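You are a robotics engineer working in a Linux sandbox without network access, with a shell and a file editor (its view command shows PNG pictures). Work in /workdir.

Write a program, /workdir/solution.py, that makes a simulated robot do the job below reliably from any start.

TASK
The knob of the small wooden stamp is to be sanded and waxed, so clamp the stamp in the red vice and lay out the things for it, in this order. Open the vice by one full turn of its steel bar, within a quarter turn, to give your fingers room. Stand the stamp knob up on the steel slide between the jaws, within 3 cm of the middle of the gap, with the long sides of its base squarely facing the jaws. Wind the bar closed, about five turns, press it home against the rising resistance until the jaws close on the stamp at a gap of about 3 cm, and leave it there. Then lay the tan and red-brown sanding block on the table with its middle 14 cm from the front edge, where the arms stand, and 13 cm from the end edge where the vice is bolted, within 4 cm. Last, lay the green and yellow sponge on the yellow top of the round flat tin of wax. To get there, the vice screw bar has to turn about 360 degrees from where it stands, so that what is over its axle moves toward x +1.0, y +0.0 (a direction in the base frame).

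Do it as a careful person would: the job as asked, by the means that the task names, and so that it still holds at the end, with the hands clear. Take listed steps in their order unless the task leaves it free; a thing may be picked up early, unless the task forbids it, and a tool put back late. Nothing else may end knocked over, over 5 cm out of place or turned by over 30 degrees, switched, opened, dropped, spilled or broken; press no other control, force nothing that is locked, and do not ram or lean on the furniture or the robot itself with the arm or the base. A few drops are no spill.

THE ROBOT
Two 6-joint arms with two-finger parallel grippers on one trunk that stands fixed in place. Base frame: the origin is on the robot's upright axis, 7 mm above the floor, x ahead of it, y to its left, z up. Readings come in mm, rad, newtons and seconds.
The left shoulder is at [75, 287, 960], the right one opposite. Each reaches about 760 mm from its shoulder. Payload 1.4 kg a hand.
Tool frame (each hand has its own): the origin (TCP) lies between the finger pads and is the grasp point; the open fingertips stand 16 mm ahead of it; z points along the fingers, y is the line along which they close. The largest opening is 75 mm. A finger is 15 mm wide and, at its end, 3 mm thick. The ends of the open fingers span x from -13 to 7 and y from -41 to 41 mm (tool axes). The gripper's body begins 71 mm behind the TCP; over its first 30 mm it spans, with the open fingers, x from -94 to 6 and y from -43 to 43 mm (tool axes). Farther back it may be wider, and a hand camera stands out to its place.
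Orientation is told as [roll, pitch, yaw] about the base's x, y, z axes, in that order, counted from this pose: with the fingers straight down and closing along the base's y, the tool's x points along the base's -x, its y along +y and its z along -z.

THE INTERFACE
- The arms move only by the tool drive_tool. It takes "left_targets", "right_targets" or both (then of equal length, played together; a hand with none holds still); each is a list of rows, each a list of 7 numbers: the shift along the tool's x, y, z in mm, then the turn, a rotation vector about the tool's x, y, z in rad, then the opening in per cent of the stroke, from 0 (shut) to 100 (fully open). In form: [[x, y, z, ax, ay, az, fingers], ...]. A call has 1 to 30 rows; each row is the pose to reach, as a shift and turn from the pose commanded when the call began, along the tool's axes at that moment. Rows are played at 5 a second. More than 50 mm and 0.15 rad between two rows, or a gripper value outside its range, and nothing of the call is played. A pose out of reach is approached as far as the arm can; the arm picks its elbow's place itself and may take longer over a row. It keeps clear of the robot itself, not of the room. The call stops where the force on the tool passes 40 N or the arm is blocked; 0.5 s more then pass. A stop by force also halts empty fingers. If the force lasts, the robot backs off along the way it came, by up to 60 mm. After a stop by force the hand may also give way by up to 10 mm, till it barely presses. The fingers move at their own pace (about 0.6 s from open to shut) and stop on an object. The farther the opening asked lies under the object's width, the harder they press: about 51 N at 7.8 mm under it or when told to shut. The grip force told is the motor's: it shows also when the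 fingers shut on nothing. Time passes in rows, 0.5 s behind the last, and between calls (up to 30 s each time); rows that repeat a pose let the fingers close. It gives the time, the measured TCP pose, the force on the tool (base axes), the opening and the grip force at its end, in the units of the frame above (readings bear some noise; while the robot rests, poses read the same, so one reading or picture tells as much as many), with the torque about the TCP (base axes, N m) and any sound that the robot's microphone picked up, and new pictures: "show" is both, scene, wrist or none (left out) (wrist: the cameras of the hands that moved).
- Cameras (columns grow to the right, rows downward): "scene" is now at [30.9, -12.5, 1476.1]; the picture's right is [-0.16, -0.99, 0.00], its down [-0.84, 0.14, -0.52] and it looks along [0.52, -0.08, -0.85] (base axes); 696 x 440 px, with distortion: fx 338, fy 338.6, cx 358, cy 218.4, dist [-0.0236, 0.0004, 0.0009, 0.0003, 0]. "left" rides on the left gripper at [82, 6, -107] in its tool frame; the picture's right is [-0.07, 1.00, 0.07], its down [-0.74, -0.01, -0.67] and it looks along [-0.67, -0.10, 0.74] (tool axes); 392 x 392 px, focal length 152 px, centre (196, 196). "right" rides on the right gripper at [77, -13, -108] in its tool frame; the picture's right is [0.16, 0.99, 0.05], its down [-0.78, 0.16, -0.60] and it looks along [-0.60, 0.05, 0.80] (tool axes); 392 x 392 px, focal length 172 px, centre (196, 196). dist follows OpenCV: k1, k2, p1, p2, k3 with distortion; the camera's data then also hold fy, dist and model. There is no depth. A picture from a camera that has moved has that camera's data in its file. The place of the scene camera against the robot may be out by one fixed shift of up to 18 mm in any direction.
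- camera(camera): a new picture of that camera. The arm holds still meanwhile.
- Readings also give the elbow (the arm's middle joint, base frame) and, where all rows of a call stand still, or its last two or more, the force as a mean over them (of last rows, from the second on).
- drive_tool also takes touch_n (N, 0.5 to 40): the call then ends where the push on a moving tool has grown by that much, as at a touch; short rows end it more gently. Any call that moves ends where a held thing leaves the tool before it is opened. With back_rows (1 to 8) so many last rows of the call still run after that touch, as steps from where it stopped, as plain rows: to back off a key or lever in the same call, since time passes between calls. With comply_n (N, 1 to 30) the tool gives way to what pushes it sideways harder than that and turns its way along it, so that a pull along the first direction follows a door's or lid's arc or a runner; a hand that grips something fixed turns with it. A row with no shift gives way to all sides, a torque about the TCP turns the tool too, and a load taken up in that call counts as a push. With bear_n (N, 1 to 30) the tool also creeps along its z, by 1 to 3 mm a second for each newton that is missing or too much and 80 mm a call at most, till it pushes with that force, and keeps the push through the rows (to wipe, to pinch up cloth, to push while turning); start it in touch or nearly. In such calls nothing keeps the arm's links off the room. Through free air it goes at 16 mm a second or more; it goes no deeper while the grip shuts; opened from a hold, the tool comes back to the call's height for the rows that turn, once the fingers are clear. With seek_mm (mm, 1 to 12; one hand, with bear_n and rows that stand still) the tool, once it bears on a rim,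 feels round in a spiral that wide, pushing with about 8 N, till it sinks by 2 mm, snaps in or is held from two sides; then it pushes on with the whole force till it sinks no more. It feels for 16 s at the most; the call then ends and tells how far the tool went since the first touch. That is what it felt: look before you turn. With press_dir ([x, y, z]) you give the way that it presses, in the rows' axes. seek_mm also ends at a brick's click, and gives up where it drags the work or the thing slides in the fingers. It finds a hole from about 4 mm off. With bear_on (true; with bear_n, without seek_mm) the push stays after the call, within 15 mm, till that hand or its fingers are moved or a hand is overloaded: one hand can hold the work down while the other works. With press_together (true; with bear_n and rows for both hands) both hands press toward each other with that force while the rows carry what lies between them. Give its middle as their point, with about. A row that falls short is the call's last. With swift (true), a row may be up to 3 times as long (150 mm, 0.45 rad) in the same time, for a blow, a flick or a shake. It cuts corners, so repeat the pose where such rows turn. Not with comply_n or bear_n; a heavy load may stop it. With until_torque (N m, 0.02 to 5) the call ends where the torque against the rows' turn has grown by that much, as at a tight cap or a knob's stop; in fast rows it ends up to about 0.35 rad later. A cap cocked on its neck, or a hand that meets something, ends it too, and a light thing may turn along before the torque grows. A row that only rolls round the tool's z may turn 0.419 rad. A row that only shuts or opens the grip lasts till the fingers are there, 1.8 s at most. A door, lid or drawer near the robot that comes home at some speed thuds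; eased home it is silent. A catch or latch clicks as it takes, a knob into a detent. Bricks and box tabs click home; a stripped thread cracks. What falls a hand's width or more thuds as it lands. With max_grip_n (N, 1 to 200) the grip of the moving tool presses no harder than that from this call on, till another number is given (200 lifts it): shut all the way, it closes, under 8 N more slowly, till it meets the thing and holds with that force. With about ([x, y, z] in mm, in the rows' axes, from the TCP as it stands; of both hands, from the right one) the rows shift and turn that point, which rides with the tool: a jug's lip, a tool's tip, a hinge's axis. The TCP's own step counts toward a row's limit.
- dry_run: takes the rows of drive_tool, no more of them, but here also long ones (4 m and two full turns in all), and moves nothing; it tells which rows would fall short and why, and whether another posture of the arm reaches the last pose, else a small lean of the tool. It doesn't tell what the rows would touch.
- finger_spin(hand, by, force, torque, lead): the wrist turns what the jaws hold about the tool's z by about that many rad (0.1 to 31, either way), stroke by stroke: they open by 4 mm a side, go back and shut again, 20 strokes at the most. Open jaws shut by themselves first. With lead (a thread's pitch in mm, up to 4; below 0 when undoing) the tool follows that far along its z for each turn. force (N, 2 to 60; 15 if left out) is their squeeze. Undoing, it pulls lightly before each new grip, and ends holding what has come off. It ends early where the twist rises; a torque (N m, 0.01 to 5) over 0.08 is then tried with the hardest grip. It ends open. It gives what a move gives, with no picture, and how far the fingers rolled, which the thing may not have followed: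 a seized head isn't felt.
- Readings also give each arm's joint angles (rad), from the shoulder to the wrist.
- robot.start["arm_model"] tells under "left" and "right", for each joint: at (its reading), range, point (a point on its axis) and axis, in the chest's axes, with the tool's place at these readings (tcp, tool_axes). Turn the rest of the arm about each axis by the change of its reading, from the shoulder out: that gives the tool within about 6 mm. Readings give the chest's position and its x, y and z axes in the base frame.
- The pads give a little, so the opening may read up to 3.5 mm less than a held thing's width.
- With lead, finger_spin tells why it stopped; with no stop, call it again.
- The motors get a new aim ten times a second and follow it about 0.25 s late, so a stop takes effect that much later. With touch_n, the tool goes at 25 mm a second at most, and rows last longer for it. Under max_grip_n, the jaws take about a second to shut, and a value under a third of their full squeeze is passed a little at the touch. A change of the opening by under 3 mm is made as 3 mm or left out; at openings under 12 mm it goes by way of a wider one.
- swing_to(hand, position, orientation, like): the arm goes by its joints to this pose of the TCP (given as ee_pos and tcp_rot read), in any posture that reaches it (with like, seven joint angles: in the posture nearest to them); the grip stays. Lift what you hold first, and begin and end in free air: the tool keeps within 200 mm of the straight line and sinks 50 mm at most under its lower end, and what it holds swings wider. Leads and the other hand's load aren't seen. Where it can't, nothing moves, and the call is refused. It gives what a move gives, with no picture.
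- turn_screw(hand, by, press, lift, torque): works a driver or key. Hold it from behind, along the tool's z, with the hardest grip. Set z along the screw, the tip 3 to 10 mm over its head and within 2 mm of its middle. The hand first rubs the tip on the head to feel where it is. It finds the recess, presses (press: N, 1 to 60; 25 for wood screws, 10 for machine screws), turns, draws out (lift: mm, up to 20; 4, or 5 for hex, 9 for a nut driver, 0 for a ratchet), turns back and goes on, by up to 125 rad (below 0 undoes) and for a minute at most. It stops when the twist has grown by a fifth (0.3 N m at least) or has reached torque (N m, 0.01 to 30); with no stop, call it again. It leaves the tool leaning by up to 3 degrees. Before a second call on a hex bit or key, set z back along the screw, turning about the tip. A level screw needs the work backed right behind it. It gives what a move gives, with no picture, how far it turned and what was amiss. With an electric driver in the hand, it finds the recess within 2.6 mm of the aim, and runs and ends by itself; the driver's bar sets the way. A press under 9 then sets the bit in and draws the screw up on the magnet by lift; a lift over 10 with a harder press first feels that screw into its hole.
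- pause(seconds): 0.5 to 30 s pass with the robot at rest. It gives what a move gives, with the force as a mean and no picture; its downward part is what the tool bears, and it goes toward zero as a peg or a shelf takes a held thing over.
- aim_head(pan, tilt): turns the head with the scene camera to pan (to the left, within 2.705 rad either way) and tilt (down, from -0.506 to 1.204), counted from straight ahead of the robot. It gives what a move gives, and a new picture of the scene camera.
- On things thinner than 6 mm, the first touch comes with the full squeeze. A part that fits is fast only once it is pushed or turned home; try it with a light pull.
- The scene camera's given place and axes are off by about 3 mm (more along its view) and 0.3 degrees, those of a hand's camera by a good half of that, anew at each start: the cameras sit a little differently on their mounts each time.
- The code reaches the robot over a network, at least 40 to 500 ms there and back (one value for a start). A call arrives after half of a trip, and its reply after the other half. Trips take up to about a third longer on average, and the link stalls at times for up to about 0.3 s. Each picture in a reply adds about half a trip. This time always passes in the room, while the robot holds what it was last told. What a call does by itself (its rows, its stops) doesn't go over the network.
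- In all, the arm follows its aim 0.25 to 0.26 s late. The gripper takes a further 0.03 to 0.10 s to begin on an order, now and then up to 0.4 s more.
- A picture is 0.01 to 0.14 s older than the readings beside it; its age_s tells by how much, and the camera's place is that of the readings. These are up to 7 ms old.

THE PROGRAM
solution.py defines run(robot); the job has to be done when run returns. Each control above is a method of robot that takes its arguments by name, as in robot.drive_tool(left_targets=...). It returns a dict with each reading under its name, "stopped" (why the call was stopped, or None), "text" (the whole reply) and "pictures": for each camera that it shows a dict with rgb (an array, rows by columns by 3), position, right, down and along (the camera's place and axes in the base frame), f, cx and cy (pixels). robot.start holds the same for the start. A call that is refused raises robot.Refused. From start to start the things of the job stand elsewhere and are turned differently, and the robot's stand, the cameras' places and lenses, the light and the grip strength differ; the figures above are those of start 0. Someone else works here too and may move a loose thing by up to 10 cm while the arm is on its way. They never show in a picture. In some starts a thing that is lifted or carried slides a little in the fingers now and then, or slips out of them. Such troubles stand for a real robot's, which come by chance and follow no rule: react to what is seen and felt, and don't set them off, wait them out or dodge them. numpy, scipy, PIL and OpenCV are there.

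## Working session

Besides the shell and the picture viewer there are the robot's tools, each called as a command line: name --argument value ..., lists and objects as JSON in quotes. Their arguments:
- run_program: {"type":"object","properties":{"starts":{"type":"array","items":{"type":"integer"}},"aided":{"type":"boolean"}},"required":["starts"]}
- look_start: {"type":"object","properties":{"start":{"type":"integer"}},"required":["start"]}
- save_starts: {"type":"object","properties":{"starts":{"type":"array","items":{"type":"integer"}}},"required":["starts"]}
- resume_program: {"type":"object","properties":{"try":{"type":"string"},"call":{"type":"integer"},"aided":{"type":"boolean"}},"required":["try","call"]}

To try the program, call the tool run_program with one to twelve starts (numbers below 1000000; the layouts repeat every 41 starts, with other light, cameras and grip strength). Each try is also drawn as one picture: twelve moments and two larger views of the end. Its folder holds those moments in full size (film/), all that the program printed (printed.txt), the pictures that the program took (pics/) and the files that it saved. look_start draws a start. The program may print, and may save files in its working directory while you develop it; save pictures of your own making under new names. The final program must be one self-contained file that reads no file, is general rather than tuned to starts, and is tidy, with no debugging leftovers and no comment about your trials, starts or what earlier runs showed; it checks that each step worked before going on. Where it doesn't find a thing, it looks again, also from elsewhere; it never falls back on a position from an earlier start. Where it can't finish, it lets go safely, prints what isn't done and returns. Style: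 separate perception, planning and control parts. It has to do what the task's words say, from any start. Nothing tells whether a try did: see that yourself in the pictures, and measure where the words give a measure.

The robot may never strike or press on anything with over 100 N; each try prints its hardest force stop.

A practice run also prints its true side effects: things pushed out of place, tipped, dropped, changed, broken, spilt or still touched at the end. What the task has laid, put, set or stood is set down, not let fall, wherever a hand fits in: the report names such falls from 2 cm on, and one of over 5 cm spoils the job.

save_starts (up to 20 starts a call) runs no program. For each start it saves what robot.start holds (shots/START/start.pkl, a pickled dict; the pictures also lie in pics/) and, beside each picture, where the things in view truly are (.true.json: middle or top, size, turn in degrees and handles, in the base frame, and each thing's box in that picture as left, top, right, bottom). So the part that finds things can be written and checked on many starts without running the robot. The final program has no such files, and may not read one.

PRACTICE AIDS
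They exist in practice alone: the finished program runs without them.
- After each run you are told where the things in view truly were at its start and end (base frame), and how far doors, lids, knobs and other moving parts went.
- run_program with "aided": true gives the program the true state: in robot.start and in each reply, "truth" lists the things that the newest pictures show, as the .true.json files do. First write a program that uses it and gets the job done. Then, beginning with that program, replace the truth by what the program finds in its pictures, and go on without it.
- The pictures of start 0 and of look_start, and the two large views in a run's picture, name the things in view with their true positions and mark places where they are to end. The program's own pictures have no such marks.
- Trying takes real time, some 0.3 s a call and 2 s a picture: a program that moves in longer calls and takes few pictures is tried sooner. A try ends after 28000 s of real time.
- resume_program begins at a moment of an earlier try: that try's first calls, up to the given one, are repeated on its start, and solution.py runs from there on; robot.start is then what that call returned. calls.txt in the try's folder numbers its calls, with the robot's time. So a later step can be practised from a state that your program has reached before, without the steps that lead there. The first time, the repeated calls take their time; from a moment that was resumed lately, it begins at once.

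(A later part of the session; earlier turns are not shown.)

View /workdir/pics/m.png

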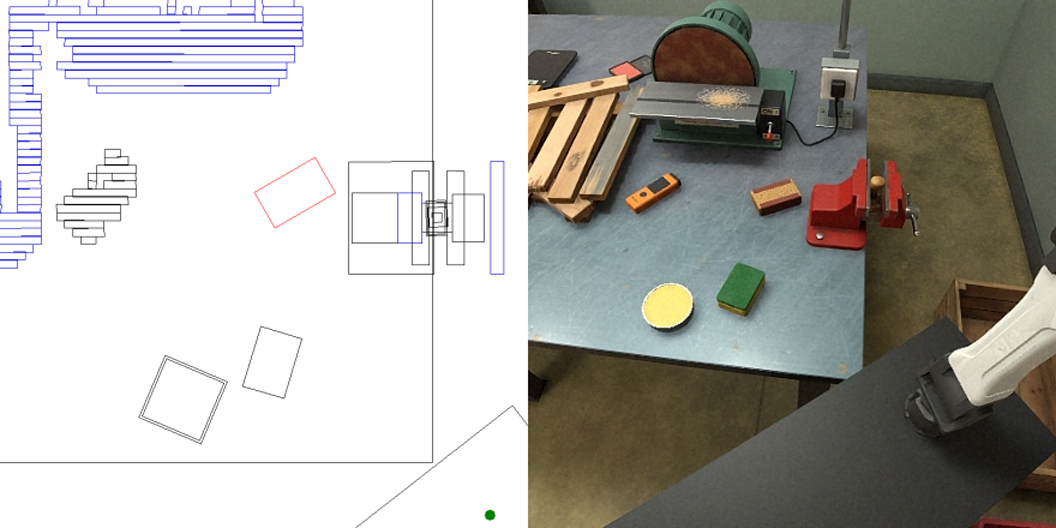

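```bash
cd /workdir && wc -l dev/src/*.py && cat dev/src/54_grasps.py
```

```text
  130 dev/src/10_geometry.py
  105 dev/src/20_shapes.py
   96 dev/src/22_things.py
  204 dev/src/30_vision.py
  188 dev/src/32_vice.py
  174 dev/src/34_find.py
  105 dev/src/36_senses.py
  170 dev/src/50_space.py
   86 dev/src/52_crank.py
  228 dev/src/54_grasps.py
  135 dev/src/70_arm.py
  102 dev/src/71_scout.py
   96 dev/src/72_winder.py
  167 dev/src/74_mover.py
  137 dev/src/80_job.py
 2123 total
# ======================================================================================
# Planning: grasping, moving and dragging things
# ======================================================================================

@dataclass
class Grasp:
    """A tool pose in a thing's own frame."""

    p: np.ndarray
    R: np.ndarray
    width: float = 0.0
    cost: float = 0.0

    @classmethod
    def between(cls, thing, p, R, width=0.0, cost=0.0):
        return cls((p - thing.p) @ thing.R, thing.R.T @ R, width, cost)

    def tool(self, thing):
        return thing.p + thing.R @ self.p, thing.R @ self.R

    def carried(self, thing, p, R):
        """The thing, where it is when the tool has this pose."""
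        axes = R @ self.R.T
        return replace(thing, p=p - axes @ self.p, R=axes)

    def is_like(self, other):
        return norm(self.p - other.p) < 12 and norm(rotvec(self.R.T @ other.R)) < 15 * DEG

    def balls(self, thing):
        """Cover the hand with the thing in it."""
        held = self.carried(thing, np.zeros(3), np.eye(3))
        corners = np.vstack([part[::1 + len(part) // 16] for part in held.parts()])
        return np.vstack([hand_balls(self.width), np.c_[corners, np.ones(len(corners))]])


def knob_grasps(stamp):
    """Pinches across the stamp's knob, with the fingers side by side at one height."""
    knob = stamp.world(Stamp.KNOB)
    upright = stamp.tilt < 45 * DEG
    headings = np.arange(0, 360, 6) * DEG if upright else heading_of(stamp.R[:, 2]) + np.r_[0, math.pi]
    leans = (0, 15, 30, 42, 52, 60, 66, 72) if upright else range(-60, 61, 10)
    for heading, lean in itertools.product(headings, np.array(leans) * DEG):
        R = tool_axes(heading, lean)
        if R[:, 2] @ stamp.R[:, 2] < 0.2:
            p = knob - R @ [-2, 0, 3 if upright else 8]
            yield Grasp.between(stamp, p, R, stamp.size[1], (abs(lean) / (60 * DEG)) ** 3)


def side_grasps(thing):
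    """Pinches across the width of a box-like thing, reaching well down its sides."""
    *middle, half_length, half_width, half_height, yaw = thing.bounds()
    depth = min(2 * half_height - 6, 26)
    for heading, lean, nearer in itertools.product(
            (yaw, yaw + math.pi), np.arange(-20, 51, 10) * DEG, (0, 0.25, 0.5)):
        R = tool_axes(heading, lean)
        p = middle - level(heading) * nearer * half_length - R @ [-3, 0, 6]
        p[2] = middle[2] + half_height - depth - (box((-13, 7), (0,), (16,)) @ R[2]).min()
        cost = ((lean - 10 * DEG) / (40 * DEG)) ** 2 + 4 * nearer ** 2
        yield Grasp.between(thing, p, R, 2 * half_width, cost)


def approach_opening(grasp):
    return min(STROKE, grasp.width + 30)


def release_opening(grasp):
    return min(STROKE, grasp.width + 10)


def effort(arm, p, R, space, balls):
    """How awkward a tool pose is, for reach and for room; infinite if it won't do."""
    q, spare = arm.solve(p, R)
    margin = min((q - arm.LOW).min(), (arm.HIGH - q).min())
    if spare < 7 or margin < 0.06:
        return math.inf
    room = space.hand_room(p, R, balls)
    if room < 2:
        return math.inf
    return (12 / spare) ** 2 + (0.12 / margin) ** 2 + 4 / room + 0.2 * q[4] ** 2 + 0.1 * q[5] ** 2


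@dataclass
class Transfer:
    """A way to take a thing to a goal."""

    arm: Kinematics
    grasp: Grasp
    goal: Thing
    cost: float


def plan_release(arm, grasp, goals, space, limit=math.inf):
    """The best of some (cost, goal) for a thing held by this grasp; None if none will do."""
    best, balls = None, hand_balls(release_opening(grasp))
    for cost, goal in goals:
        if cost < limit:
            cost += effort(arm, *grasp.tool(goal), space, balls)
            if cost < limit:
                best, limit = Transfer(arm, grasp, goal, cost), cost
    return best


def plan_picks(arms, thing, space):
    """All ways to take hold of a thing, as (cost, arm, grasp), the best first."""
    grasps = list(knob_grasps(thing) if isinstance(thing, Stamp) else side_grasps(thing))
    balls = hand_balls(approach_opening(grasps[0]))
    picks = [(grasp.cost + effort(arm, *grasp.tool(thing), space, balls), arm, grasp)
             for arm in arms for grasp in grasps]
    return sorted((pick for pick in picks if pick[0] < math.inf), key=lambda pick: pick[0])


def plan_transfer(arms, thing, goals, space):
    """The best way to take a thing to one of the goals; None if there is none."""
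    best, limit = None, math.inf
    for cost, arm, grasp in plan_picks(arms, thing, space):
        found = plan_release(arm, grasp, goals, space, limit - cost)
        if found:
            limit = cost + found.cost
            best = replace(found, cost=limit)
    return best


def room_for(thing, space):
    """The clearance round a thing, at half its height."""
    *middle, half_length, half_width, _, yaw = thing.bounds()
    grid = box(np.linspace(-1, 1, 7) * half_length, np.linspace(-1, 1, 5) * half_width, (0,))
    return space.distances(middle + grid @ rot(UP * yaw).T).min()


def stamp_goals(stamp, work):
    """Poses in which to let the stamp go on the slide, with their costs.

    The slide travels with the moving jaw, so only a stamp that stands next to this jaw
    is still upright when both meet it. Its knob is held a little off the jaw, to leave
    room for a finger, and toward the arm if reach demands it; let go, it rights itself.
    """
    vice, goals = work.vice, []
    for turn, off_jaw, (lean, nearer) in itertools.product(
            (0, math.pi), (0, 4), ((0, 0), (0, 5), (4, 5), (8, 5))):
        R = vice.axes @ rot([-8 * DEG, -lean * DEG, 0]) @ rot(UP * turn)
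        foot = vice.world([-nearer, 16 + off_jaw - vice.gap, vice.SLIDE_TOP + 2 + 0.37 * lean])
        goals.append((0.1 * nearer + 0.3 * lean + off_jaw, replace(stamp, p=foot, R=R)))
    return sorted(goals, key=lambda goal: goal[0])


def way_down(vice, goal):
    """The shifts from a goal through which a thing comes down to it.

    Between the jaws, they lead down the middle of the gap and only then across.
    """
    _, v, w = vice.local(goal.p)
    if v > 0 or w < vice.SLIDE_TOP - 5:
        return [35 * UP, 12 * UP]
    mid_gap = vice.axes[:, 1] * vice.scale * (-vice.gap / 2 - 3 - v)
    return [mid_gap + 85 * UP, mid_gap + 22 * UP, 10 * UP]


def goals_around(thing, spot, misses, space):
    """Poses, turned any way, in which a thing rests on a spot or misses it by little."""
    spots = [spot] + [spot + [x, y, 0] for miss in misses for x, y in ring(miss, 6)]
    goals = []
    for place, turn in itertools.product(spots, np.arange(-180, 180, 15) * DEG):
        goal = thing.resting(place, rot(UP * turn) @ thing.R)
        room = room_for(goal, space)
        if room > 5:
            goals.append((norm(place - spot) / 6 + 0.2 * abs(turn) + 10 / room, goal))
    return sorted(goals, key=lambda goal: goal[0])


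def plan_staging(arms, thing, goals, work, space):
    """A transfer to a free place on the table from which a goal is easier to get to."""
    def grid(R):
        spots = [work.spot(u, v) for u in range(80, 330, 40) for v in range(70, 320, 40)]
        poses = [thing.resting(spot, R) for spot in spots]
        poses.sort(key=lambda pose: norm(pose.p - work.spot(140, 130)))
        return [pose for pose in poses if room_for(pose, space) > 0.45 * min(thing.size[1:])]

    for yaw in np.arange(0, 180, 30) * DEG:
        for pose in grid(work.vice.axes @ rot(UP * yaw))[:3]:
            both_ways = [(0, pose), (0, replace(pose, R=rot(UP * math.pi) @ pose.R))]
            transfer = plan_transfer(arms, thing, both_ways, space)
            if transfer and plan_transfer(arms, pose, goals, space):
                return transfer
    top_in_front = rot(UP * (work.vice.yaw + math.pi - heading_of(thing.R[:, 2]))) @ thing.R
    return plan_transfer(arms, thing, list(enumerate(grid(top_in_front))), space)


def pressing_posture(arm, tip, space):
    """The steepest posture in which the shut fingers' tips rest on a point, with its lean."""
    for spare, lean in itertools.product((14, 4), np.arange(35, 71, 2.5) * DEG):
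        R = tool_axes(heading_of(tip - arm.mount), lean, math.pi / 2)
        q = arm.reach(tip - R @ FINGERTIP, R, spare, 0.15)
        if q is not None and space.arm_room(arm, q, hand_balls(0)) > 5:
            return q, lean
    return None, math.inf


def plan_drag(arms, thing, work, space):
    """A way to slide a flat thing, under the fingertips, to where it can be grasped.

    Returns the arm, its postures along the way and the thing at the end, or None.
    """
    middle, half, (yaw,) = np.split(thing.bounds(), (3, 6))
    axes, options = rot(UP * yaw), []
    for arm, spot in itertools.product(arms, box((-0.55, 0, 0.55), np.arange(-2, 3) / 4, (1,))):
        tip = middle + axes @ (spot * half)
        lean = pressing_posture(arm, tip, space)[1]
        for bearing in np.arange(-75, 76, 15) * DEG if lean < math.inf else ():
            way = -level(heading_of(tip - arm.mount) + bearing)
            tipping = np.abs(spot + 0.8 * half[2] * (way @ axes) / half)[:2].max()
            if tipping < 1.1:
                cost = (lean / (60 * DEG)) ** 6 + abs(bearing) + tipping ** 6
                options.append((cost, arm, tip, way))
    best, limit, room = None, math.inf, min(10, room_for(thing, space) - 2)
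    for cost, arm, tip, way in sorted(options, key=lambda option: option[0]):
        pose, postures, least_room = thing, [], room
        for distance in range(0, 300, 20):
            postures.append(pressing_posture(arm, tip + distance * way, space)[0])
            least_room = min(least_room, room_for(pose, space))
            so_far = cost + distance / 200 + (room - least_room) / 3
            if (so_far + 1 > limit or postures[-1] is None or least_room < -20
                    or work.edge_distance(pose.middle) < 70):
                break
            picks = plan_picks(arms, pose, space) if distance >= 40 else []
            if picks and so_far + picks[0][0] < limit:
                best, limit = (arm, list(postures), pose), so_far + picks[0][0]
            pose = replace(pose, p=pose.p + 20 * way)
    return best
```

```bash
cd /workdir && cat dev/src/74_mover.py dev/src/80_job.py
```

```text
# ======================================================================================
# Control: moving the loose things
# ======================================================================================

class Mover:
    """Takes, carries, sets down and drags things. Each method tells whether it got through."""

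    SQUEEZE = {Stamp: 35.0, Block: 30.0, Sponge: 5.0}     # N
    OVERRUN = {Stamp: 18, Block: 18, Sponge: 5}     # how far past its goal it may be lowered

    def __init__(self, arms, senses, work):
        self.arms, self.senses, self.work = arms, senses, work
        self.held = None        # arm, grasp, and the thing as it lay

    def close_in(self, arm, thing, touch):
        """Come to hover over a thing, placing it by the hand's camera on the way.

        `touch(thing)` gives the posture in which the hand is to meet it. Returns the thing
        as last seen, or None if it isn't where it was.
        """
        q = touch(thing)
        vantage = shifted(arm.model, q, 45 * UP - 50 * arm.model.pose(q)[1][:, 2])
        arm.travel(vantage, obstacles(self.work))
        thing = self.senses.confirm(self.senses.look(arm.side), thing, rise=3)
        if thing is None:
            return None
        arm.settle(shifted(arm.model, touch(thing), 40 * UP), 3)
        return self.senses.confirm(self.senses.look(arm.side), thing, rise=2)

    def withdraw(self, arm, height=50):
        arm.settle(shifted(arm.model, arm.q, height * UP), 10, 2)

    def take(self, transfer, thing):
        arm, grasp, kind = self.arms[transfer.arm.side], transfer.grasp, type(thing)

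        def touch(seen):
            return arm.model.solve(*grasp.tool(seen))[0]

        arm.grip(approach_opening(grasp))
        thing = self.close_in(arm, thing, touch)
        if thing is None:
            return False
        self.work.things[kind] = thing
        arm.settle(shifted(arm.model, touch(thing), 32 * UP), 1.2, 5)
        if arm.settle(touch(thing)) < 7:
            self.held = arm, Grasp.between(thing, *arm.pose, grasp.width), thing
            arm.grip(0, self.SQUEEZE[kind])
            if self.holding():
                arm.play([shifted(arm.model, arm.q, 45 * UP)], step=10)
                return self.holding()
            arm.grip(approach_opening(grasp))
        self.withdraw(arm)
        return False

    def holding(self):
        """Is the thing still in the hand? Fingers that are closing may come to rest first."""
        arm, grasp, thing = self.held
        before = 0.78 * grasp.width
        while arm.width < before:
            before = arm.width - 1
            arm.grip(0, self.SQUEEZE[type(thing)])
        if arm.width < 8:
            self.held = None
        return self.held is not None

    def check_hold(self):
        """See how the held thing sits in the fingers."""
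        if not self.holding():
            return False
        arm, grasp, thing = self.held
        view = self.senses.look(arm.side)
        seen = self.senses.see_held(view, grasp.carried(thing, *arm.pose), arm.pose)
        if seen:
            self.held = arm, Grasp.between(seen, *arm.pose, grasp.width), thing
        return True

    def posture_for(self, goal, shift=(0, 0, 0)):
        arm, grasp, _ = self.held
        return shifted(arm.model, arm.model.solve(*grasp.tool(goal))[0], np.array(shift))

    def carry(self, goal):
        """Bring the held thing to hover over a goal."""
        arm, grasp, thing = self.held
        q = self.posture_for(goal, way_down(self.work.vice, goal)[0])
        space = obstacles(self.work, type(thing))
        for _ in range(2):
            arrived = arm.play(plan_route(arm.model, arm.aim, q, space, grasp.balls(thing)), 22)
            if not self.holding():
                return False
            if arrived or np.abs(arm.aim - q).max() < 0.15:
                arm.settle(q, 5, 2)
                return self.check_hold()
        raise Failure(f"the {arm.side} arm is held up with the {thing.NAME}")

    def set_down(self, goal):
        """Lower the held thing from over its goal until it touches, and let it go."""
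        arm, grasp, thing = self.held
        way = way_down(self.work.vice, goal)
        for shift in way[1:]:
            arm.settle(self.posture_for(goal, shift), 1.5 if shift is way[-1] else 5)
        if not self.holding():
            return False
        lead, level_z = arm.aim - arm.q, grasp.tool(goal)[0][2]
        for height in np.arange(way[-1][2] - 6, -self.OVERRUN[type(thing)], -4):
            before = arm.pose[0][2]
            arm.play([self.posture_for(goal, height * UP) + lead], step=8)
            above = arm.pose[0][2] - level_z
            if height < 0 and above - height > 5 and before - arm.pose[0][2] < 1.5:
                break
        arm.play([(arm.aim + arm.q + lead) / 2])
        arm.grip(release_opening(grasp))
        self.work.things[type(thing)] = grasp.carried(thing, *arm.pose)
        self.held = None
        self.withdraw(arm)
        return True

    def put_back(self):
        """Set the held thing down where it was taken from, or close by."""
        arm, grasp, thing = self.held
        space = obstacles(self.work, type(thing))
        spot = np.r_[thing.middle[:2], self.work.vice.table_z]
        release = plan_release(arm.model, grasp, goals_around(thing, spot, (20, 40), space), space)
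        goal = release.goal if release else thing
        return self.carry(goal) and self.set_down(goal)

    def tin_gone(self, goal):
        """Was this goal on the tin, and is the tin no longer under it?"""
        arm, grasp, thing = self.held
        tin, covers = self.work.things.get(Tin), grasp.carried(thing, *arm.pose).parts()
        return tin is not None and apart(tin.p, goal.middle) < 20 and any(
            self.senses.gone(self.senses.look(camera), tin, covers)
            for camera in (arm.side, "scene"))

    def move(self, transfer, thing, goals):
        """Take a thing to its goal, or, if it slides in the fingers, to the best of `goals`."""
        if not (self.take(transfer, thing) and self.carry(transfer.goal)):
            return False
        _, grasp, _ = self.held
        if not grasp.is_like(transfer.grasp):
            transfer = plan_release(transfer.arm, grasp, goals, obstacles(self.work, type(thing)))
            if transfer and not self.carry(transfer.goal):
                return False
        if transfer is None or self.tin_gone(transfer.goal):
            self.put_back()
            return False
        return self.set_down(transfer.goal)

    def drag(self, model, postures, end, thing):
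        """Slide a thing along under the shut fingers."""
        arm = self.arms[model.side]
        arm.grip(0)

        def over(seen, q):
            p, R = model.pose(q)
            return model.solve(p + seen.top - thing.top, R)[0]

        seen = self.close_in(arm, thing, lambda seen: over(seen, postures[0]))
        if seen is None:
            return False
        postures = [over(seen, q) for q in postures]
        arm.settle(shifted(model, postures[0], 12 * UP), 3)
        arm.bear(postures[:1], -6 * UP)
        arm.bear(postures[1:], 4.5 * unit(end.p - thing.p) - 6 * UP)
        arm.play([arm.q], step=20)
        self.work.things[type(thing)] = replace(end, size=seen.size)
        self.withdraw(arm)
        return True
# ======================================================================================
# The job
# ======================================================================================

class Job:
    """The steps of the job. Each checks its result, and raises Failure if it can't get there."""

    BLOCK_SPOT = (140, 130)     # from the table's front edge and from its end edge

    def __init__(self, robot):
        self.link, self.work = Link(robot), Workplace()
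        self.arms = {side: Arm(self.link, side) for side in ("right", "left")}
        self.senses = Senses(self.link, {s: arm.model for s, arm in self.arms.items()}, self.work)
        self.scout = Scout(self.arms, self.senses, self.work)
        self.mover = Mover(self.arms, self.senses, self.work)
        self.models, self.winder = [], None

    def get_ready(self):
        """Find the vice and all else, and calibrate the arms."""
        scout = self.scout
        scout.clear_view()
        scout.locate_vice()
        scout.locate_table()
        arms = scout.calibrate_arms()
        self.senses.survey(scout.overview(), scout.loose)
        self.models = [arm.model for arm in arms]
        nearest = min(arms, key=lambda arm: apart(arm.model.mount, self.work.vice.hub))
        self.winder = Winder(nearest, self.senses, self.work)

    def bring(self, kind, goals, arrived):
        """Take a thing to one of `goals(thing)`, as often as it takes until it has `arrived()`.

        A thing that can't be grasped where it lies is dragged nearer first, and one that
        can't reach a goal in any grasp is first put down in a better place.
        """
        for _ in range(12):
            thing = self.scout.locate(kind)
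            options = goals(thing)
            space = obstacles(self.work, kind)
            transfer = plan_transfer(self.models, thing, options, space)
            if transfer:
                self.scout.park(but=self.arms[transfer.arm.side])
                if self.mover.move(transfer, thing, options) and arrived():
                    return
                continue
            self.scout.park()
            transfer = plan_staging(self.models, thing, options, self.work, space)
            if transfer:
                self.mover.move(transfer, thing, [(0, transfer.goal)])
                continue
            drag = plan_drag(self.models, thing, self.work, space)
            if drag is None:
                raise Failure(f"the {kind.NAME} lies out of the hands' reach")
            self.mover.drag(*drag, thing)
        raise Failure(f"the {kind.NAME} doesn't get to its place")

    def open_vice(self):
        turned = self.winder.wind(Winder.OPEN, 2 * math.pi)
        if abs(turned - 2 * math.pi) > 45 * DEG:
            raise Failure(f"the bar went {turned / DEG:.0f} degrees instead of a full turn")

    def stand_stamp(self):
        self.bring(Stamp, lambda stamp: stamp_goals(stamp, self.work), self.stamp_stands)
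        self.scout.loose.remove(Stamp)

    def stamp_stands(self):
        """Look in between the jaws: does the stamp stand there, upright and square?"""
        vice, stamp = self.work.vice, self.work.things[Stamp]
        stamp = replace(stamp, p=vice.world([*vice.local(stamp.p)[:2], vice.SLIDE_TOP]),
                        R=rot(UP * stamp.yaw))
        for view in self.scout.gap_views(self.models):
            seen = self.senses.confirm(view, stamp, rise=2, tilt=0.08, least=0.3)
            if (seen and seen.tilt < 12 * DEG and abs(wrap(seen.yaw - vice.yaw, math.pi)) < 16 * DEG
                    and apart(seen.p, vice.world([0, -vice.gap / 2, 0])) < 27):
                self.work.things[Stamp] = seen
                return True
        return False

    def close_vice(self):
        vice = self.work.vice
        before = vice.gap
        self.scout.park(but=self.winder.arm)
        self.winder.wind(Winder.CLOSE, 2 * math.pi * (vice.gap - 23) / vice.PITCH)
        if not self.winder.home:
            raise Failure("the jaws meet no resistance")
        self.work.things[Stamp].p += vice.axes[:, 1] * (before - vice.gap) * vice.scale
        if not self.stamp_stands():
            raise Failure("the stamp isn't to be seen upright and square between the jaws")

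    def lay_block(self):
        spot = self.work.spot(*self.BLOCK_SPOT)

        def goals(block):
            return goals_around(block, spot, (10, 20), obstacles(self.work, Block))

        self.bring(Block, goals, lambda: apart(self.scout.locate(Block).middle, spot) < 27)

    def lay_sponge(self):
        def tin_by(sponge):
            covered = sponge.middle[2] > self.work.vice.table_z + sponge.size[2] + 2
            return self.work.things[Tin] if covered else self.scout.locate(Tin)

        def goals(sponge):
            return goals_around(sponge, tin_by(sponge).top, (), obstacles(self.work, Sponge))

        def arrived():
            sponge = self.scout.locate(Sponge)
            return apart(sponge.middle, tin_by(sponge).p) < 20

        self.bring(Sponge, goals, arrived)

    def stand_clear(self):
        """Set down what is still held, and take both hands away from the work."""
        if self.mover.held:
            with suppress(Failure, self.link.robot.Refused):
                self.mover.put_back()
        if not self.mover.held:
            with suppress(Failure, self.link.robot.Refused):
                self.scout.park()


def run(robot):
    job = Job(robot)
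    steps = [("finding the work", job.get_ready),
             ("opening the vice", job.open_vice),
             ("standing the stamp in the vice", job.stand_stamp),
             ("closing the vice", job.close_vice),
             ("laying out the sanding block", job.lay_block),
             ("laying the sponge on the tin", job.lay_sponge)]
    try:
        while steps:
            steps[0][1]()
            steps.pop(0)
        print("The job is done.")
    except (Failure, robot.Refused) as trouble:
        print(f"Stopped: {trouble}. Not done: {', '.join(name for name, _ in steps)}.")
    job.stand_clear()
```

```bash
cd /workdir && cat dev/src/10_geometry.py dev/src/22_things.py dev/src/50_space.py
```

```text
"""Clamp the stamp in the vice, then lay out the sanding block and the sponge.

Parts: geometry, shapes, perception, planning, control, and the job itself.
Lengths are in mm and angles in rad, in the base frame unless said otherwise.
"""
import itertools
import math
import re
from contextlib import suppress
from dataclasses import dataclass, field, replace

import cv2
import numpy as np
from scipy.optimize import least_squares
from scipy.spatial import ConvexHull
from scipy.spatial.transform import Rotation


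class Failure(Exception):
    """A step of the job can't be done."""


# ======================================================================================
# Geometry
# ======================================================================================

DEG = math.pi / 180
UP = np.array([0.0, 0.0, 1.0])
FINGERS_DOWN = np.diag([-1.0, 1.0, -1.0])
norm = np.linalg.norm


def unit(v):
    return np.asarray(v, float) / norm(v)


def rot(vector):
    return cv2.Rodrigues(np.asarray(vector, float))[0]


def rotvec(R):
    return Rotation.from_matrix(R).as_rotvec()


def level(heading):
    """The horizontal unit vector with this heading."""
    return np.array([math.cos(heading), math.sin(heading), 0.0])


def heading_of(v):
    return math.atan2(v[1], v[0])


def apart(a, b):
    """The distance between two points, as seen from above."""
    return math.hypot(a[0] - b[0], a[1] - b[1])


def wrap(angle, period=2 * math.pi):
    return (angle + period / 2) % period - period / 2


def tool_axes(heading, lean, roll=0.0):
    """Axes of a tool that leans from straight down toward a heading, rolled about itself."""
    return rot(UP * heading) @ rot([0, -lean, 0]) @ FINGERS_DOWN @ rot(UP * roll)


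class Kinematics:
    """One arm. Joints: heading, shoulder, elbow, wrist pitch, wrist yaw, roll.

    Joint angles are always the motors' readings. `offset` and `shift`, found by
    calibration, lead from them to where the arm truly is.
    """

    STUB, UPPER, FORE, BEND, WRIST, HAND, CRANK = 20.0, 264.0, 252.2, 0.2402, 74.0, 166.4, 44.0
    LOW = np.array([-2.58, -1.535, 0.3, -1.535, -1.535, -2.059])
    HIGH = np.array([2.58, 2.059, 3.054, 1.535, 1.535, 2.059])

    def __init__(self, side):
        self.side = side
        self.sign = 1.0 if side == "left" else -1.0
        self.mount = np.array([60.0, 300.0 * self.sign, 960.0])
        self.offset = np.zeros(6)
        self.shift = np.zeros(3)

    def angles(self, reply):
        a, s = reply[self.side + "_joint angles"], self.sign
        return np.array([-s * a[0], a[1], a[3], a[4], s * (a[5] - math.pi / 2), -s * a[6]])

    def links(self, q):
        """Places of shoulder, elbow, both wrist joints and the TCP, and the tool's axes."""
        q = q + self.offset
        out = level(q[0])
        pitch = q[1] + q[2] + q[3]
        points = [self.mount + self.shift + self.STUB * out]
        for length, a in ((self.UPPER, q[1]), (self.FORE, q[1] + q[2] - self.BEND),
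                          (self.WRIST, pitch)):
            points.append(points[-1] + length * (math.sin(a) * out + math.cos(a) * UP))
        R = rot(UP * q[0]) @ rot([0, pitch, 0]) @ rot([-q[4], 0, 0]) @ rot(UP * q[5])
        points.append(points[-1] + R @ [self.CRANK, 0, self.HAND])
        return np.array(points), R

    def pose(self, q):
        points, R = self.links(q)
        return points[-1], R

    def solve(self, p, R):
        """Joint angles for a tool pose, and the reach that is left over (mm)."""
        z = R[:, 2]
        wrist = p - self.HAND * z - self.CRANK * R[:, 0] - self.mount - self.shift
        heading = heading_of(wrist)
        out = level(heading)
        yaw = math.asin(max(-1.0, min(1.0, z[1] * out[0] - z[0] * out[1])))
        pitch = math.atan2(z @ out, z[2]) % (2 * math.pi)
        r = wrist @ out - self.STUB - self.WRIST * math.sin(pitch)
        h = wrist[2] - self.WRIST * math.cos(pitch)
        a, b, span = self.UPPER, self.FORE, math.hypot(r, h)
        bend = math.acos(max(-1.0, min(0.99, (span ** 2 - a * a - b * b) / (2 * a * b))))
        shoulder = math.atan2(r, h) - math.atan2(b * math.sin(bend), a + b * math.cos(bend))
        elbow = bend + self.BEND
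        unrolled = out * math.cos(pitch) - UP * math.sin(pitch)
        roll = math.atan2(-unrolled @ R[:, 1], unrolled @ R[:, 0])
        q = np.array([heading, shoulder, elbow, pitch - shoulder - elbow, yaw, roll])
        return q - self.offset, a + b - span

    def reach(self, p, R, spare=10.0, margin=0.1):
        """Joint angles for a tool pose, or None if it isn't comfortably in range."""
        q, left = self.solve(p, R)
        inside = (q > self.LOW + margin).all() and (q < self.HIGH - margin).all()
        return q if inside and left >= spare else None
def slab(length, width, zs, corner):
    """A box with rounded upright edges."""
    return np.array([[sx * (length / 2 - corner + x), sy * (width / 2 - corner + y), z]
                     for sx in (-1, 1) for sy in (-1, 1) for x, y in ring(corner, 8)[:3]
                     for z in zs])


@dataclass(eq=False)
class Thing:
    """A loose thing: the middle of its foot, its axes (x along its length) and its size."""

    p: np.ndarray
    R: np.ndarray
    size: np.ndarray

    NAME, NOMINAL, SHAPE = "", (1, 1, 1), ()
    TOPPLED = ()            # turns from upright in which it can also rest
    SIZE_SPREAD = 0.002     # how far its size may be from that which the vice's scale gives

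    @property
    def yaw(self):
        return heading_of(self.R[:, 0 if abs(self.R[2, 0]) < 0.7 else 2])

    @property
    def tilt(self):
        return math.acos(min(1.0, self.R[2, 2]))

    @property
    def middle(self):
        return self.p + self.R[:, 2] * self.size[2] / 2

    @property
    def top(self):
        return self.p + self.R[:, 2] * self.size[2]

    def world(self, nominal):
        return self.p + np.asarray(nominal) * self.size / self.NOMINAL @ self.R.T

    def parts(self):
        return [self.world(part) for part in self.SHAPE]

    def resting(self, spot, R):
        """The same thing turned so, with its middle over a spot on which it rests."""
        moved = replace(self, p=np.zeros(3), R=R)
        moved.p = spot - [*moved.middle[:2], np.vstack(moved.parts())[:, 2].min()]
        return moved

    def bounds(self, corners=None):
        """An upright box round it, or round some of it: middle, half sizes and yaw."""
        axes = rot(UP * self.yaw)
        local = (np.vstack(self.parts()) if corners is None else corners) @ axes
        return np.r_[axes @ (local.max(0) + local.min(0)) / 2, np.ptp(local, axis=0) / 2, self.yaw]


class Stamp(Thing):
    NAME, NOMINAL = "stamp", (52, 30, 76)
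    SHAPE = (slab(52, 30, (3, 20), 2), lathe([(7, 20), (7, 48)], 10),
             lathe([(8, 44), (12, 52), (14.5, 60), (15, 65), (13, 71), (8, 75), (3, 76)], 14),
             slab(48, 26, (0, 3), 2))
    TOPPLED = (rot([math.pi / 2, 0, 0]), rot([0, 103 * DEG, 0]))
    KNOB = (0, 0, 63.5)


class Block(Thing):
    NAME, NOMINAL = "sanding block", (110, 62, 30)
    SHAPE = (slab(110, 62, (0, 30), 4),)
    TOPPLED = (rot([math.pi, 0, 0]), rot([math.pi / 2, 0, 0]))
    SIZE_SPREAD = 0.03


class Sponge(Thing):
    NAME, NOMINAL = "sponge", (95, 65, 32)
    SHAPE = (slab(95, 65, (0, 32), 9),)
    TOPPLED = Block.TOPPLED


class Tin(Thing):
    NAME, NOMINAL = "tin", (102, 102, 24)
    SHAPE = (lathe([(47.5, 23.5), (47.5, 24)], 32), lathe([(51, 0), (51, 23)], 24))


@dataclass
class Workplace:
    """All that is known of the vice, the table and what lies on it."""

    vice: Vice = None
    corner: np.ndarray = None                       # the table's, in the vice's frame
    things: dict = field(default_factory=dict)      # by their kinds
    clutter: list = field(default_factory=list)     # boxes, as spans in the vice's frame

    def spot(self, from_front, from_end):
        """The point of the table's top at these distances from its edges."""
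        return self.vice.world([*self.corner, 0]) + self.vice.axes @ [from_front, from_end, 0]

    def edge_distance(self, point):
        return (self.vice.local(point)[:2] - self.corner).min()
# ======================================================================================
# Planning: free space and ways through it
# ======================================================================================

def hand_balls(opening):
    """Balls (x, y, z, radius) that cover the hand and its camera, in the tool frame."""
    half = opening / 2
    finger = np.array([(x, half + y, z, r) for x, y, z, r in [
        (5, 1.5, 14, 2), (-9, 1.5, 14, 2), (3, 4, 0, 4), (-21, 3, 0, 3),
        (0, 7, -20, 7), (-18, 7, -20, 7), (-38, 4, -20, 5), (-3, 10, -35, 10),
        (-6, 14, -55, 14), (-38, 14, -55, 14), (-70, 14, -58, 14)]])
    body = [(x, y, -80, 13) for x in (-6, -44, -82) for y in (-38, 0, 38)]
    body += [(-44, 0, -115, 32), (-44, 0, -165, 40), (-95, 0, -165, 35), (25, 0, -112, 7),
             (50, 0, -112, 7), (*HAND_CAMERA, 22)]
    return np.vstack([finger, finger * [1, -1, 1, 1], body])


class Space:
    """The obstacles, as upright boxes."""

    def __init__(self, boxes=()):
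        self.boxes = np.reshape(boxes, (-1, 7))     # middle, half sizes, yaw

    def __add__(self, other):
        return Space(np.vstack([self.boxes, other.boxes]))

    @staticmethod
    def at_vice(vice, spans):
        """Boxes given by their spans along the vice's own axes."""
        return Space([[*vice.world(np.mean(s, 1)), *(np.ptp(s, 1) / 2 * vice.scale), vice.yaw]
                      for s in spans])

    def distances(self, points):
        d = points[:, None] - self.boxes[:, :3]
        c, s = np.cos(self.boxes[:, 6]), np.sin(self.boxes[:, 6])
        d = np.stack([c * d[..., 0] + s * d[..., 1], c * d[..., 1] - s * d[..., 0], d[..., 2]], -1)
        d = np.abs(d) - self.boxes[:, 3:6]
        return (norm(np.maximum(d, 0), axis=2) + np.minimum(d.max(2), 0)).min(1, initial=1e3)

    def hand_room(self, p, R, balls):
        return (self.distances(p + balls[:, :3] @ R.T) - balls[:, 3]).min()

    def arm_room(self, arm, q, balls):
        joints, R = arm.links(q)
        links = np.array([(joints[1] + joints[2]) / 2, joints[2]])
        return min(self.hand_room(joints[-1], R, balls), self.distances(links).min() - 42)


ROBOT_DECK = Space([*DECK.mean(0), *np.ptp(DECK, axis=0) / 2, 0])


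def vice_space(vice):
    """The vice, with all that its bar can sweep."""
    g = -vice.gap
    return Space.at_vice(vice, [
        [(-85, 85), (-7, 122), (0, 18)], [(-38, 38), (11, 117), (0, 76)],
        [(-38, 38), (11, 48), (0, 124)], [(-71, 71), (0, 26), (98, 124)],
        [(-71, 71), (g - 26, g), (98, 124)], [(-36, 36), (g - 56, g - 8), (29, 124)],
        [(-22, 22), (g - 8, 11), (27, 60)], [(-85, 85), (g - 86, g - 66), (-39, 131)]])


def obstacles(work, without=None):
    """All that the hands have to keep off, but for one kind of thing."""
    if work.corner is None:
        return ROBOT_DECK
    table = [(work.corner[0], 1000), (work.corner[1], 2000), (-60, 0)]
    things = [thing for kind, thing in work.things.items() if kind is not without]
    return (ROBOT_DECK + vice_space(work.vice) + Space.at_vice(work.vice, [table, *work.clutter])
            + Space([thing.bounds(part) for thing in things for part in thing.parts()]))


def shifted(arm, q, shift):
    """A posture with the tool shifted, and drawn in or leaned as far as reach demands."""
    p, R = arm.pose(q)
    out = level(q[0])
    for back, lean in sorted(itertools.product((0, 8, 20, 50, 90, -40), (0, 0.15, 0.3, 0.6)),
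                             key=lambda c: abs(c[0]) + 200 * c[1]):
        found = arm.reach(p + shift - back * out, rot(np.cross(out, UP) * lean) @ R, 4, 0.03)
        if found is not None:
            return found
    return q


def plan_route(arm, start, goal, space, balls):
    """Postures to pass through, joint-wise straight, to get to a goal without touching."""
    def room(a, b):
        n = int(np.abs(b - a).max() / 0.04) + 2
        return min(space.arm_room(arm, q, balls) for q in np.linspace(a, b, n))

    ends = min(space.arm_room(arm, q, balls) for q in (start, goal))
    wanted = min(25.0, ends - 3.0)
    heights = sorted(itertools.product((0, 50, 110, 190), repeat=2), key=sum)
    best, best_room = None, -np.inf
    for tucked, (first, last) in itertools.product((False, True), heights):
        route = [shifted(arm, start, first * UP)] if first else []
        if tucked:
            route += [np.array([q[0], 0.0, 1.4, 1.1, 0.0, 0.0]) for q in (start, goal)]
        route += [shifted(arm, goal, last * UP), goal] if last else [goal]
        least = min(room(a, b) for a, b in zip([start] + route, route))
        if least >= wanted:
            return route
        if least > best_room:
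            best, best_room = route, least
    if best_room < min(5.0, ends - 8.0):
        raise Failure(f"the {arm.side} arm has no clear way")
    return best


def rest_posture(arm, work_heading):
    """Out of the head camera's view of the work, and clear of the other arm."""
    away = 1.2 + max(0.0, arm.sign * work_heading)
    return np.array([arm.sign * min(away, 2.3), 0.15, 1.3, 1.3, 0.0, 0.0])


def viewing_posture(arm, target, bearing, dip, distance, turn, roll):
    """The posture in which the hand's camera sees a point from one side, or None."""
    R = tool_axes(bearing + turn, math.pi / 2 - dip - 8 * DEG, roll)
    sight = level(bearing) * math.cos(dip) - UP * math.sin(dip)
    q = arm.reach(target - distance * sight - R @ HAND_CAMERA, R, 20, 0.25)
    return q if q is not None and q[2] < 2.5 and -0.35 < sight @ R[:, 0] < 0.05 else None


def plan_vice_views(arm, vice, space, count):
    """Postures, as unlike as can be, from which the hand's camera sees the whole vice."""
    target, balls, found = vice.world([0, 0, 60]), hand_balls(0), []
    for distance in (210, 270, 340, 390, 440, 500):
        if distance > 340 and len(found) > 6 * count:
            break
        for bearing, dip, turn, roll in itertools.product(
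                vice.yaw + np.arange(-70, 71, 20) * DEG, (25 * DEG, 42 * DEG, 60 * DEG),
                (-20 * DEG, 0, 20 * DEG), (-0.7, 0, 0.7)):
            q = viewing_posture(arm, target, bearing, dip, distance, turn, roll)
            if q is not None and space.arm_room(arm, q, balls) > 55:
                found.append(q)
    if not found:
        return []
    spots = np.array(found) * [3, 2, 2, 1, 1.5, 0.7]
    chosen = [np.argmin(norm(spots - spots.mean(0), axis=1))]
    while len(chosen) < min(count, len(found)):
        chosen.append(np.argmax(norm(spots[:, None] - spots[chosen], axis=2).min(1)))
    return [found[i] for i in chosen]


def plan_gap_views(arms, vice, space):
    """Up to three (arm, posture) for looking in between the jaws, the flattest view first."""
    target, balls = vice.world([0, -vice.gap / 2, 95]), hand_balls(0)
    ways = itertools.product(np.array([4, -6, 12]) * DEG, (180, 220, 280), (0, -0.35, 0.35), arms)
    ways = sorted(ways, key=lambda w: 4 * abs(w[0] - 4 * DEG) + w[1] / 100 + abs(w[2]))
    views = []
    for dip in np.array([16, 28, 40, 55]) * DEG:
        for bearing, distance, turn, arm in ways:
            q = viewing_posture(arm, target, vice.yaw + bearing, dip, distance, turn, 0)
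            if q is not None and space.arm_room(arm, q, balls) > 28:
                views.append((arm, q))
                break
    return views[:3]


def plan_table_views(arm, work, space):
    """Postures from which the hand's camera looks over parts of the table."""
    found = []
    for target in (work.spot(300, 330), work.spot(150, 130)):
        heading = heading_of(target - arm.mount)
        R = tool_axes(heading, 15 * DEG)
        for back in (120, 200, 280, 40):
            q = arm.reach(target + 290 * UP - back * level(heading) - R @ HAND_CAMERA, R)
            if q is not None and space.arm_room(arm, q, hand_balls(STROKE)) > 40:
                found.append(q)
                break
    return found
```

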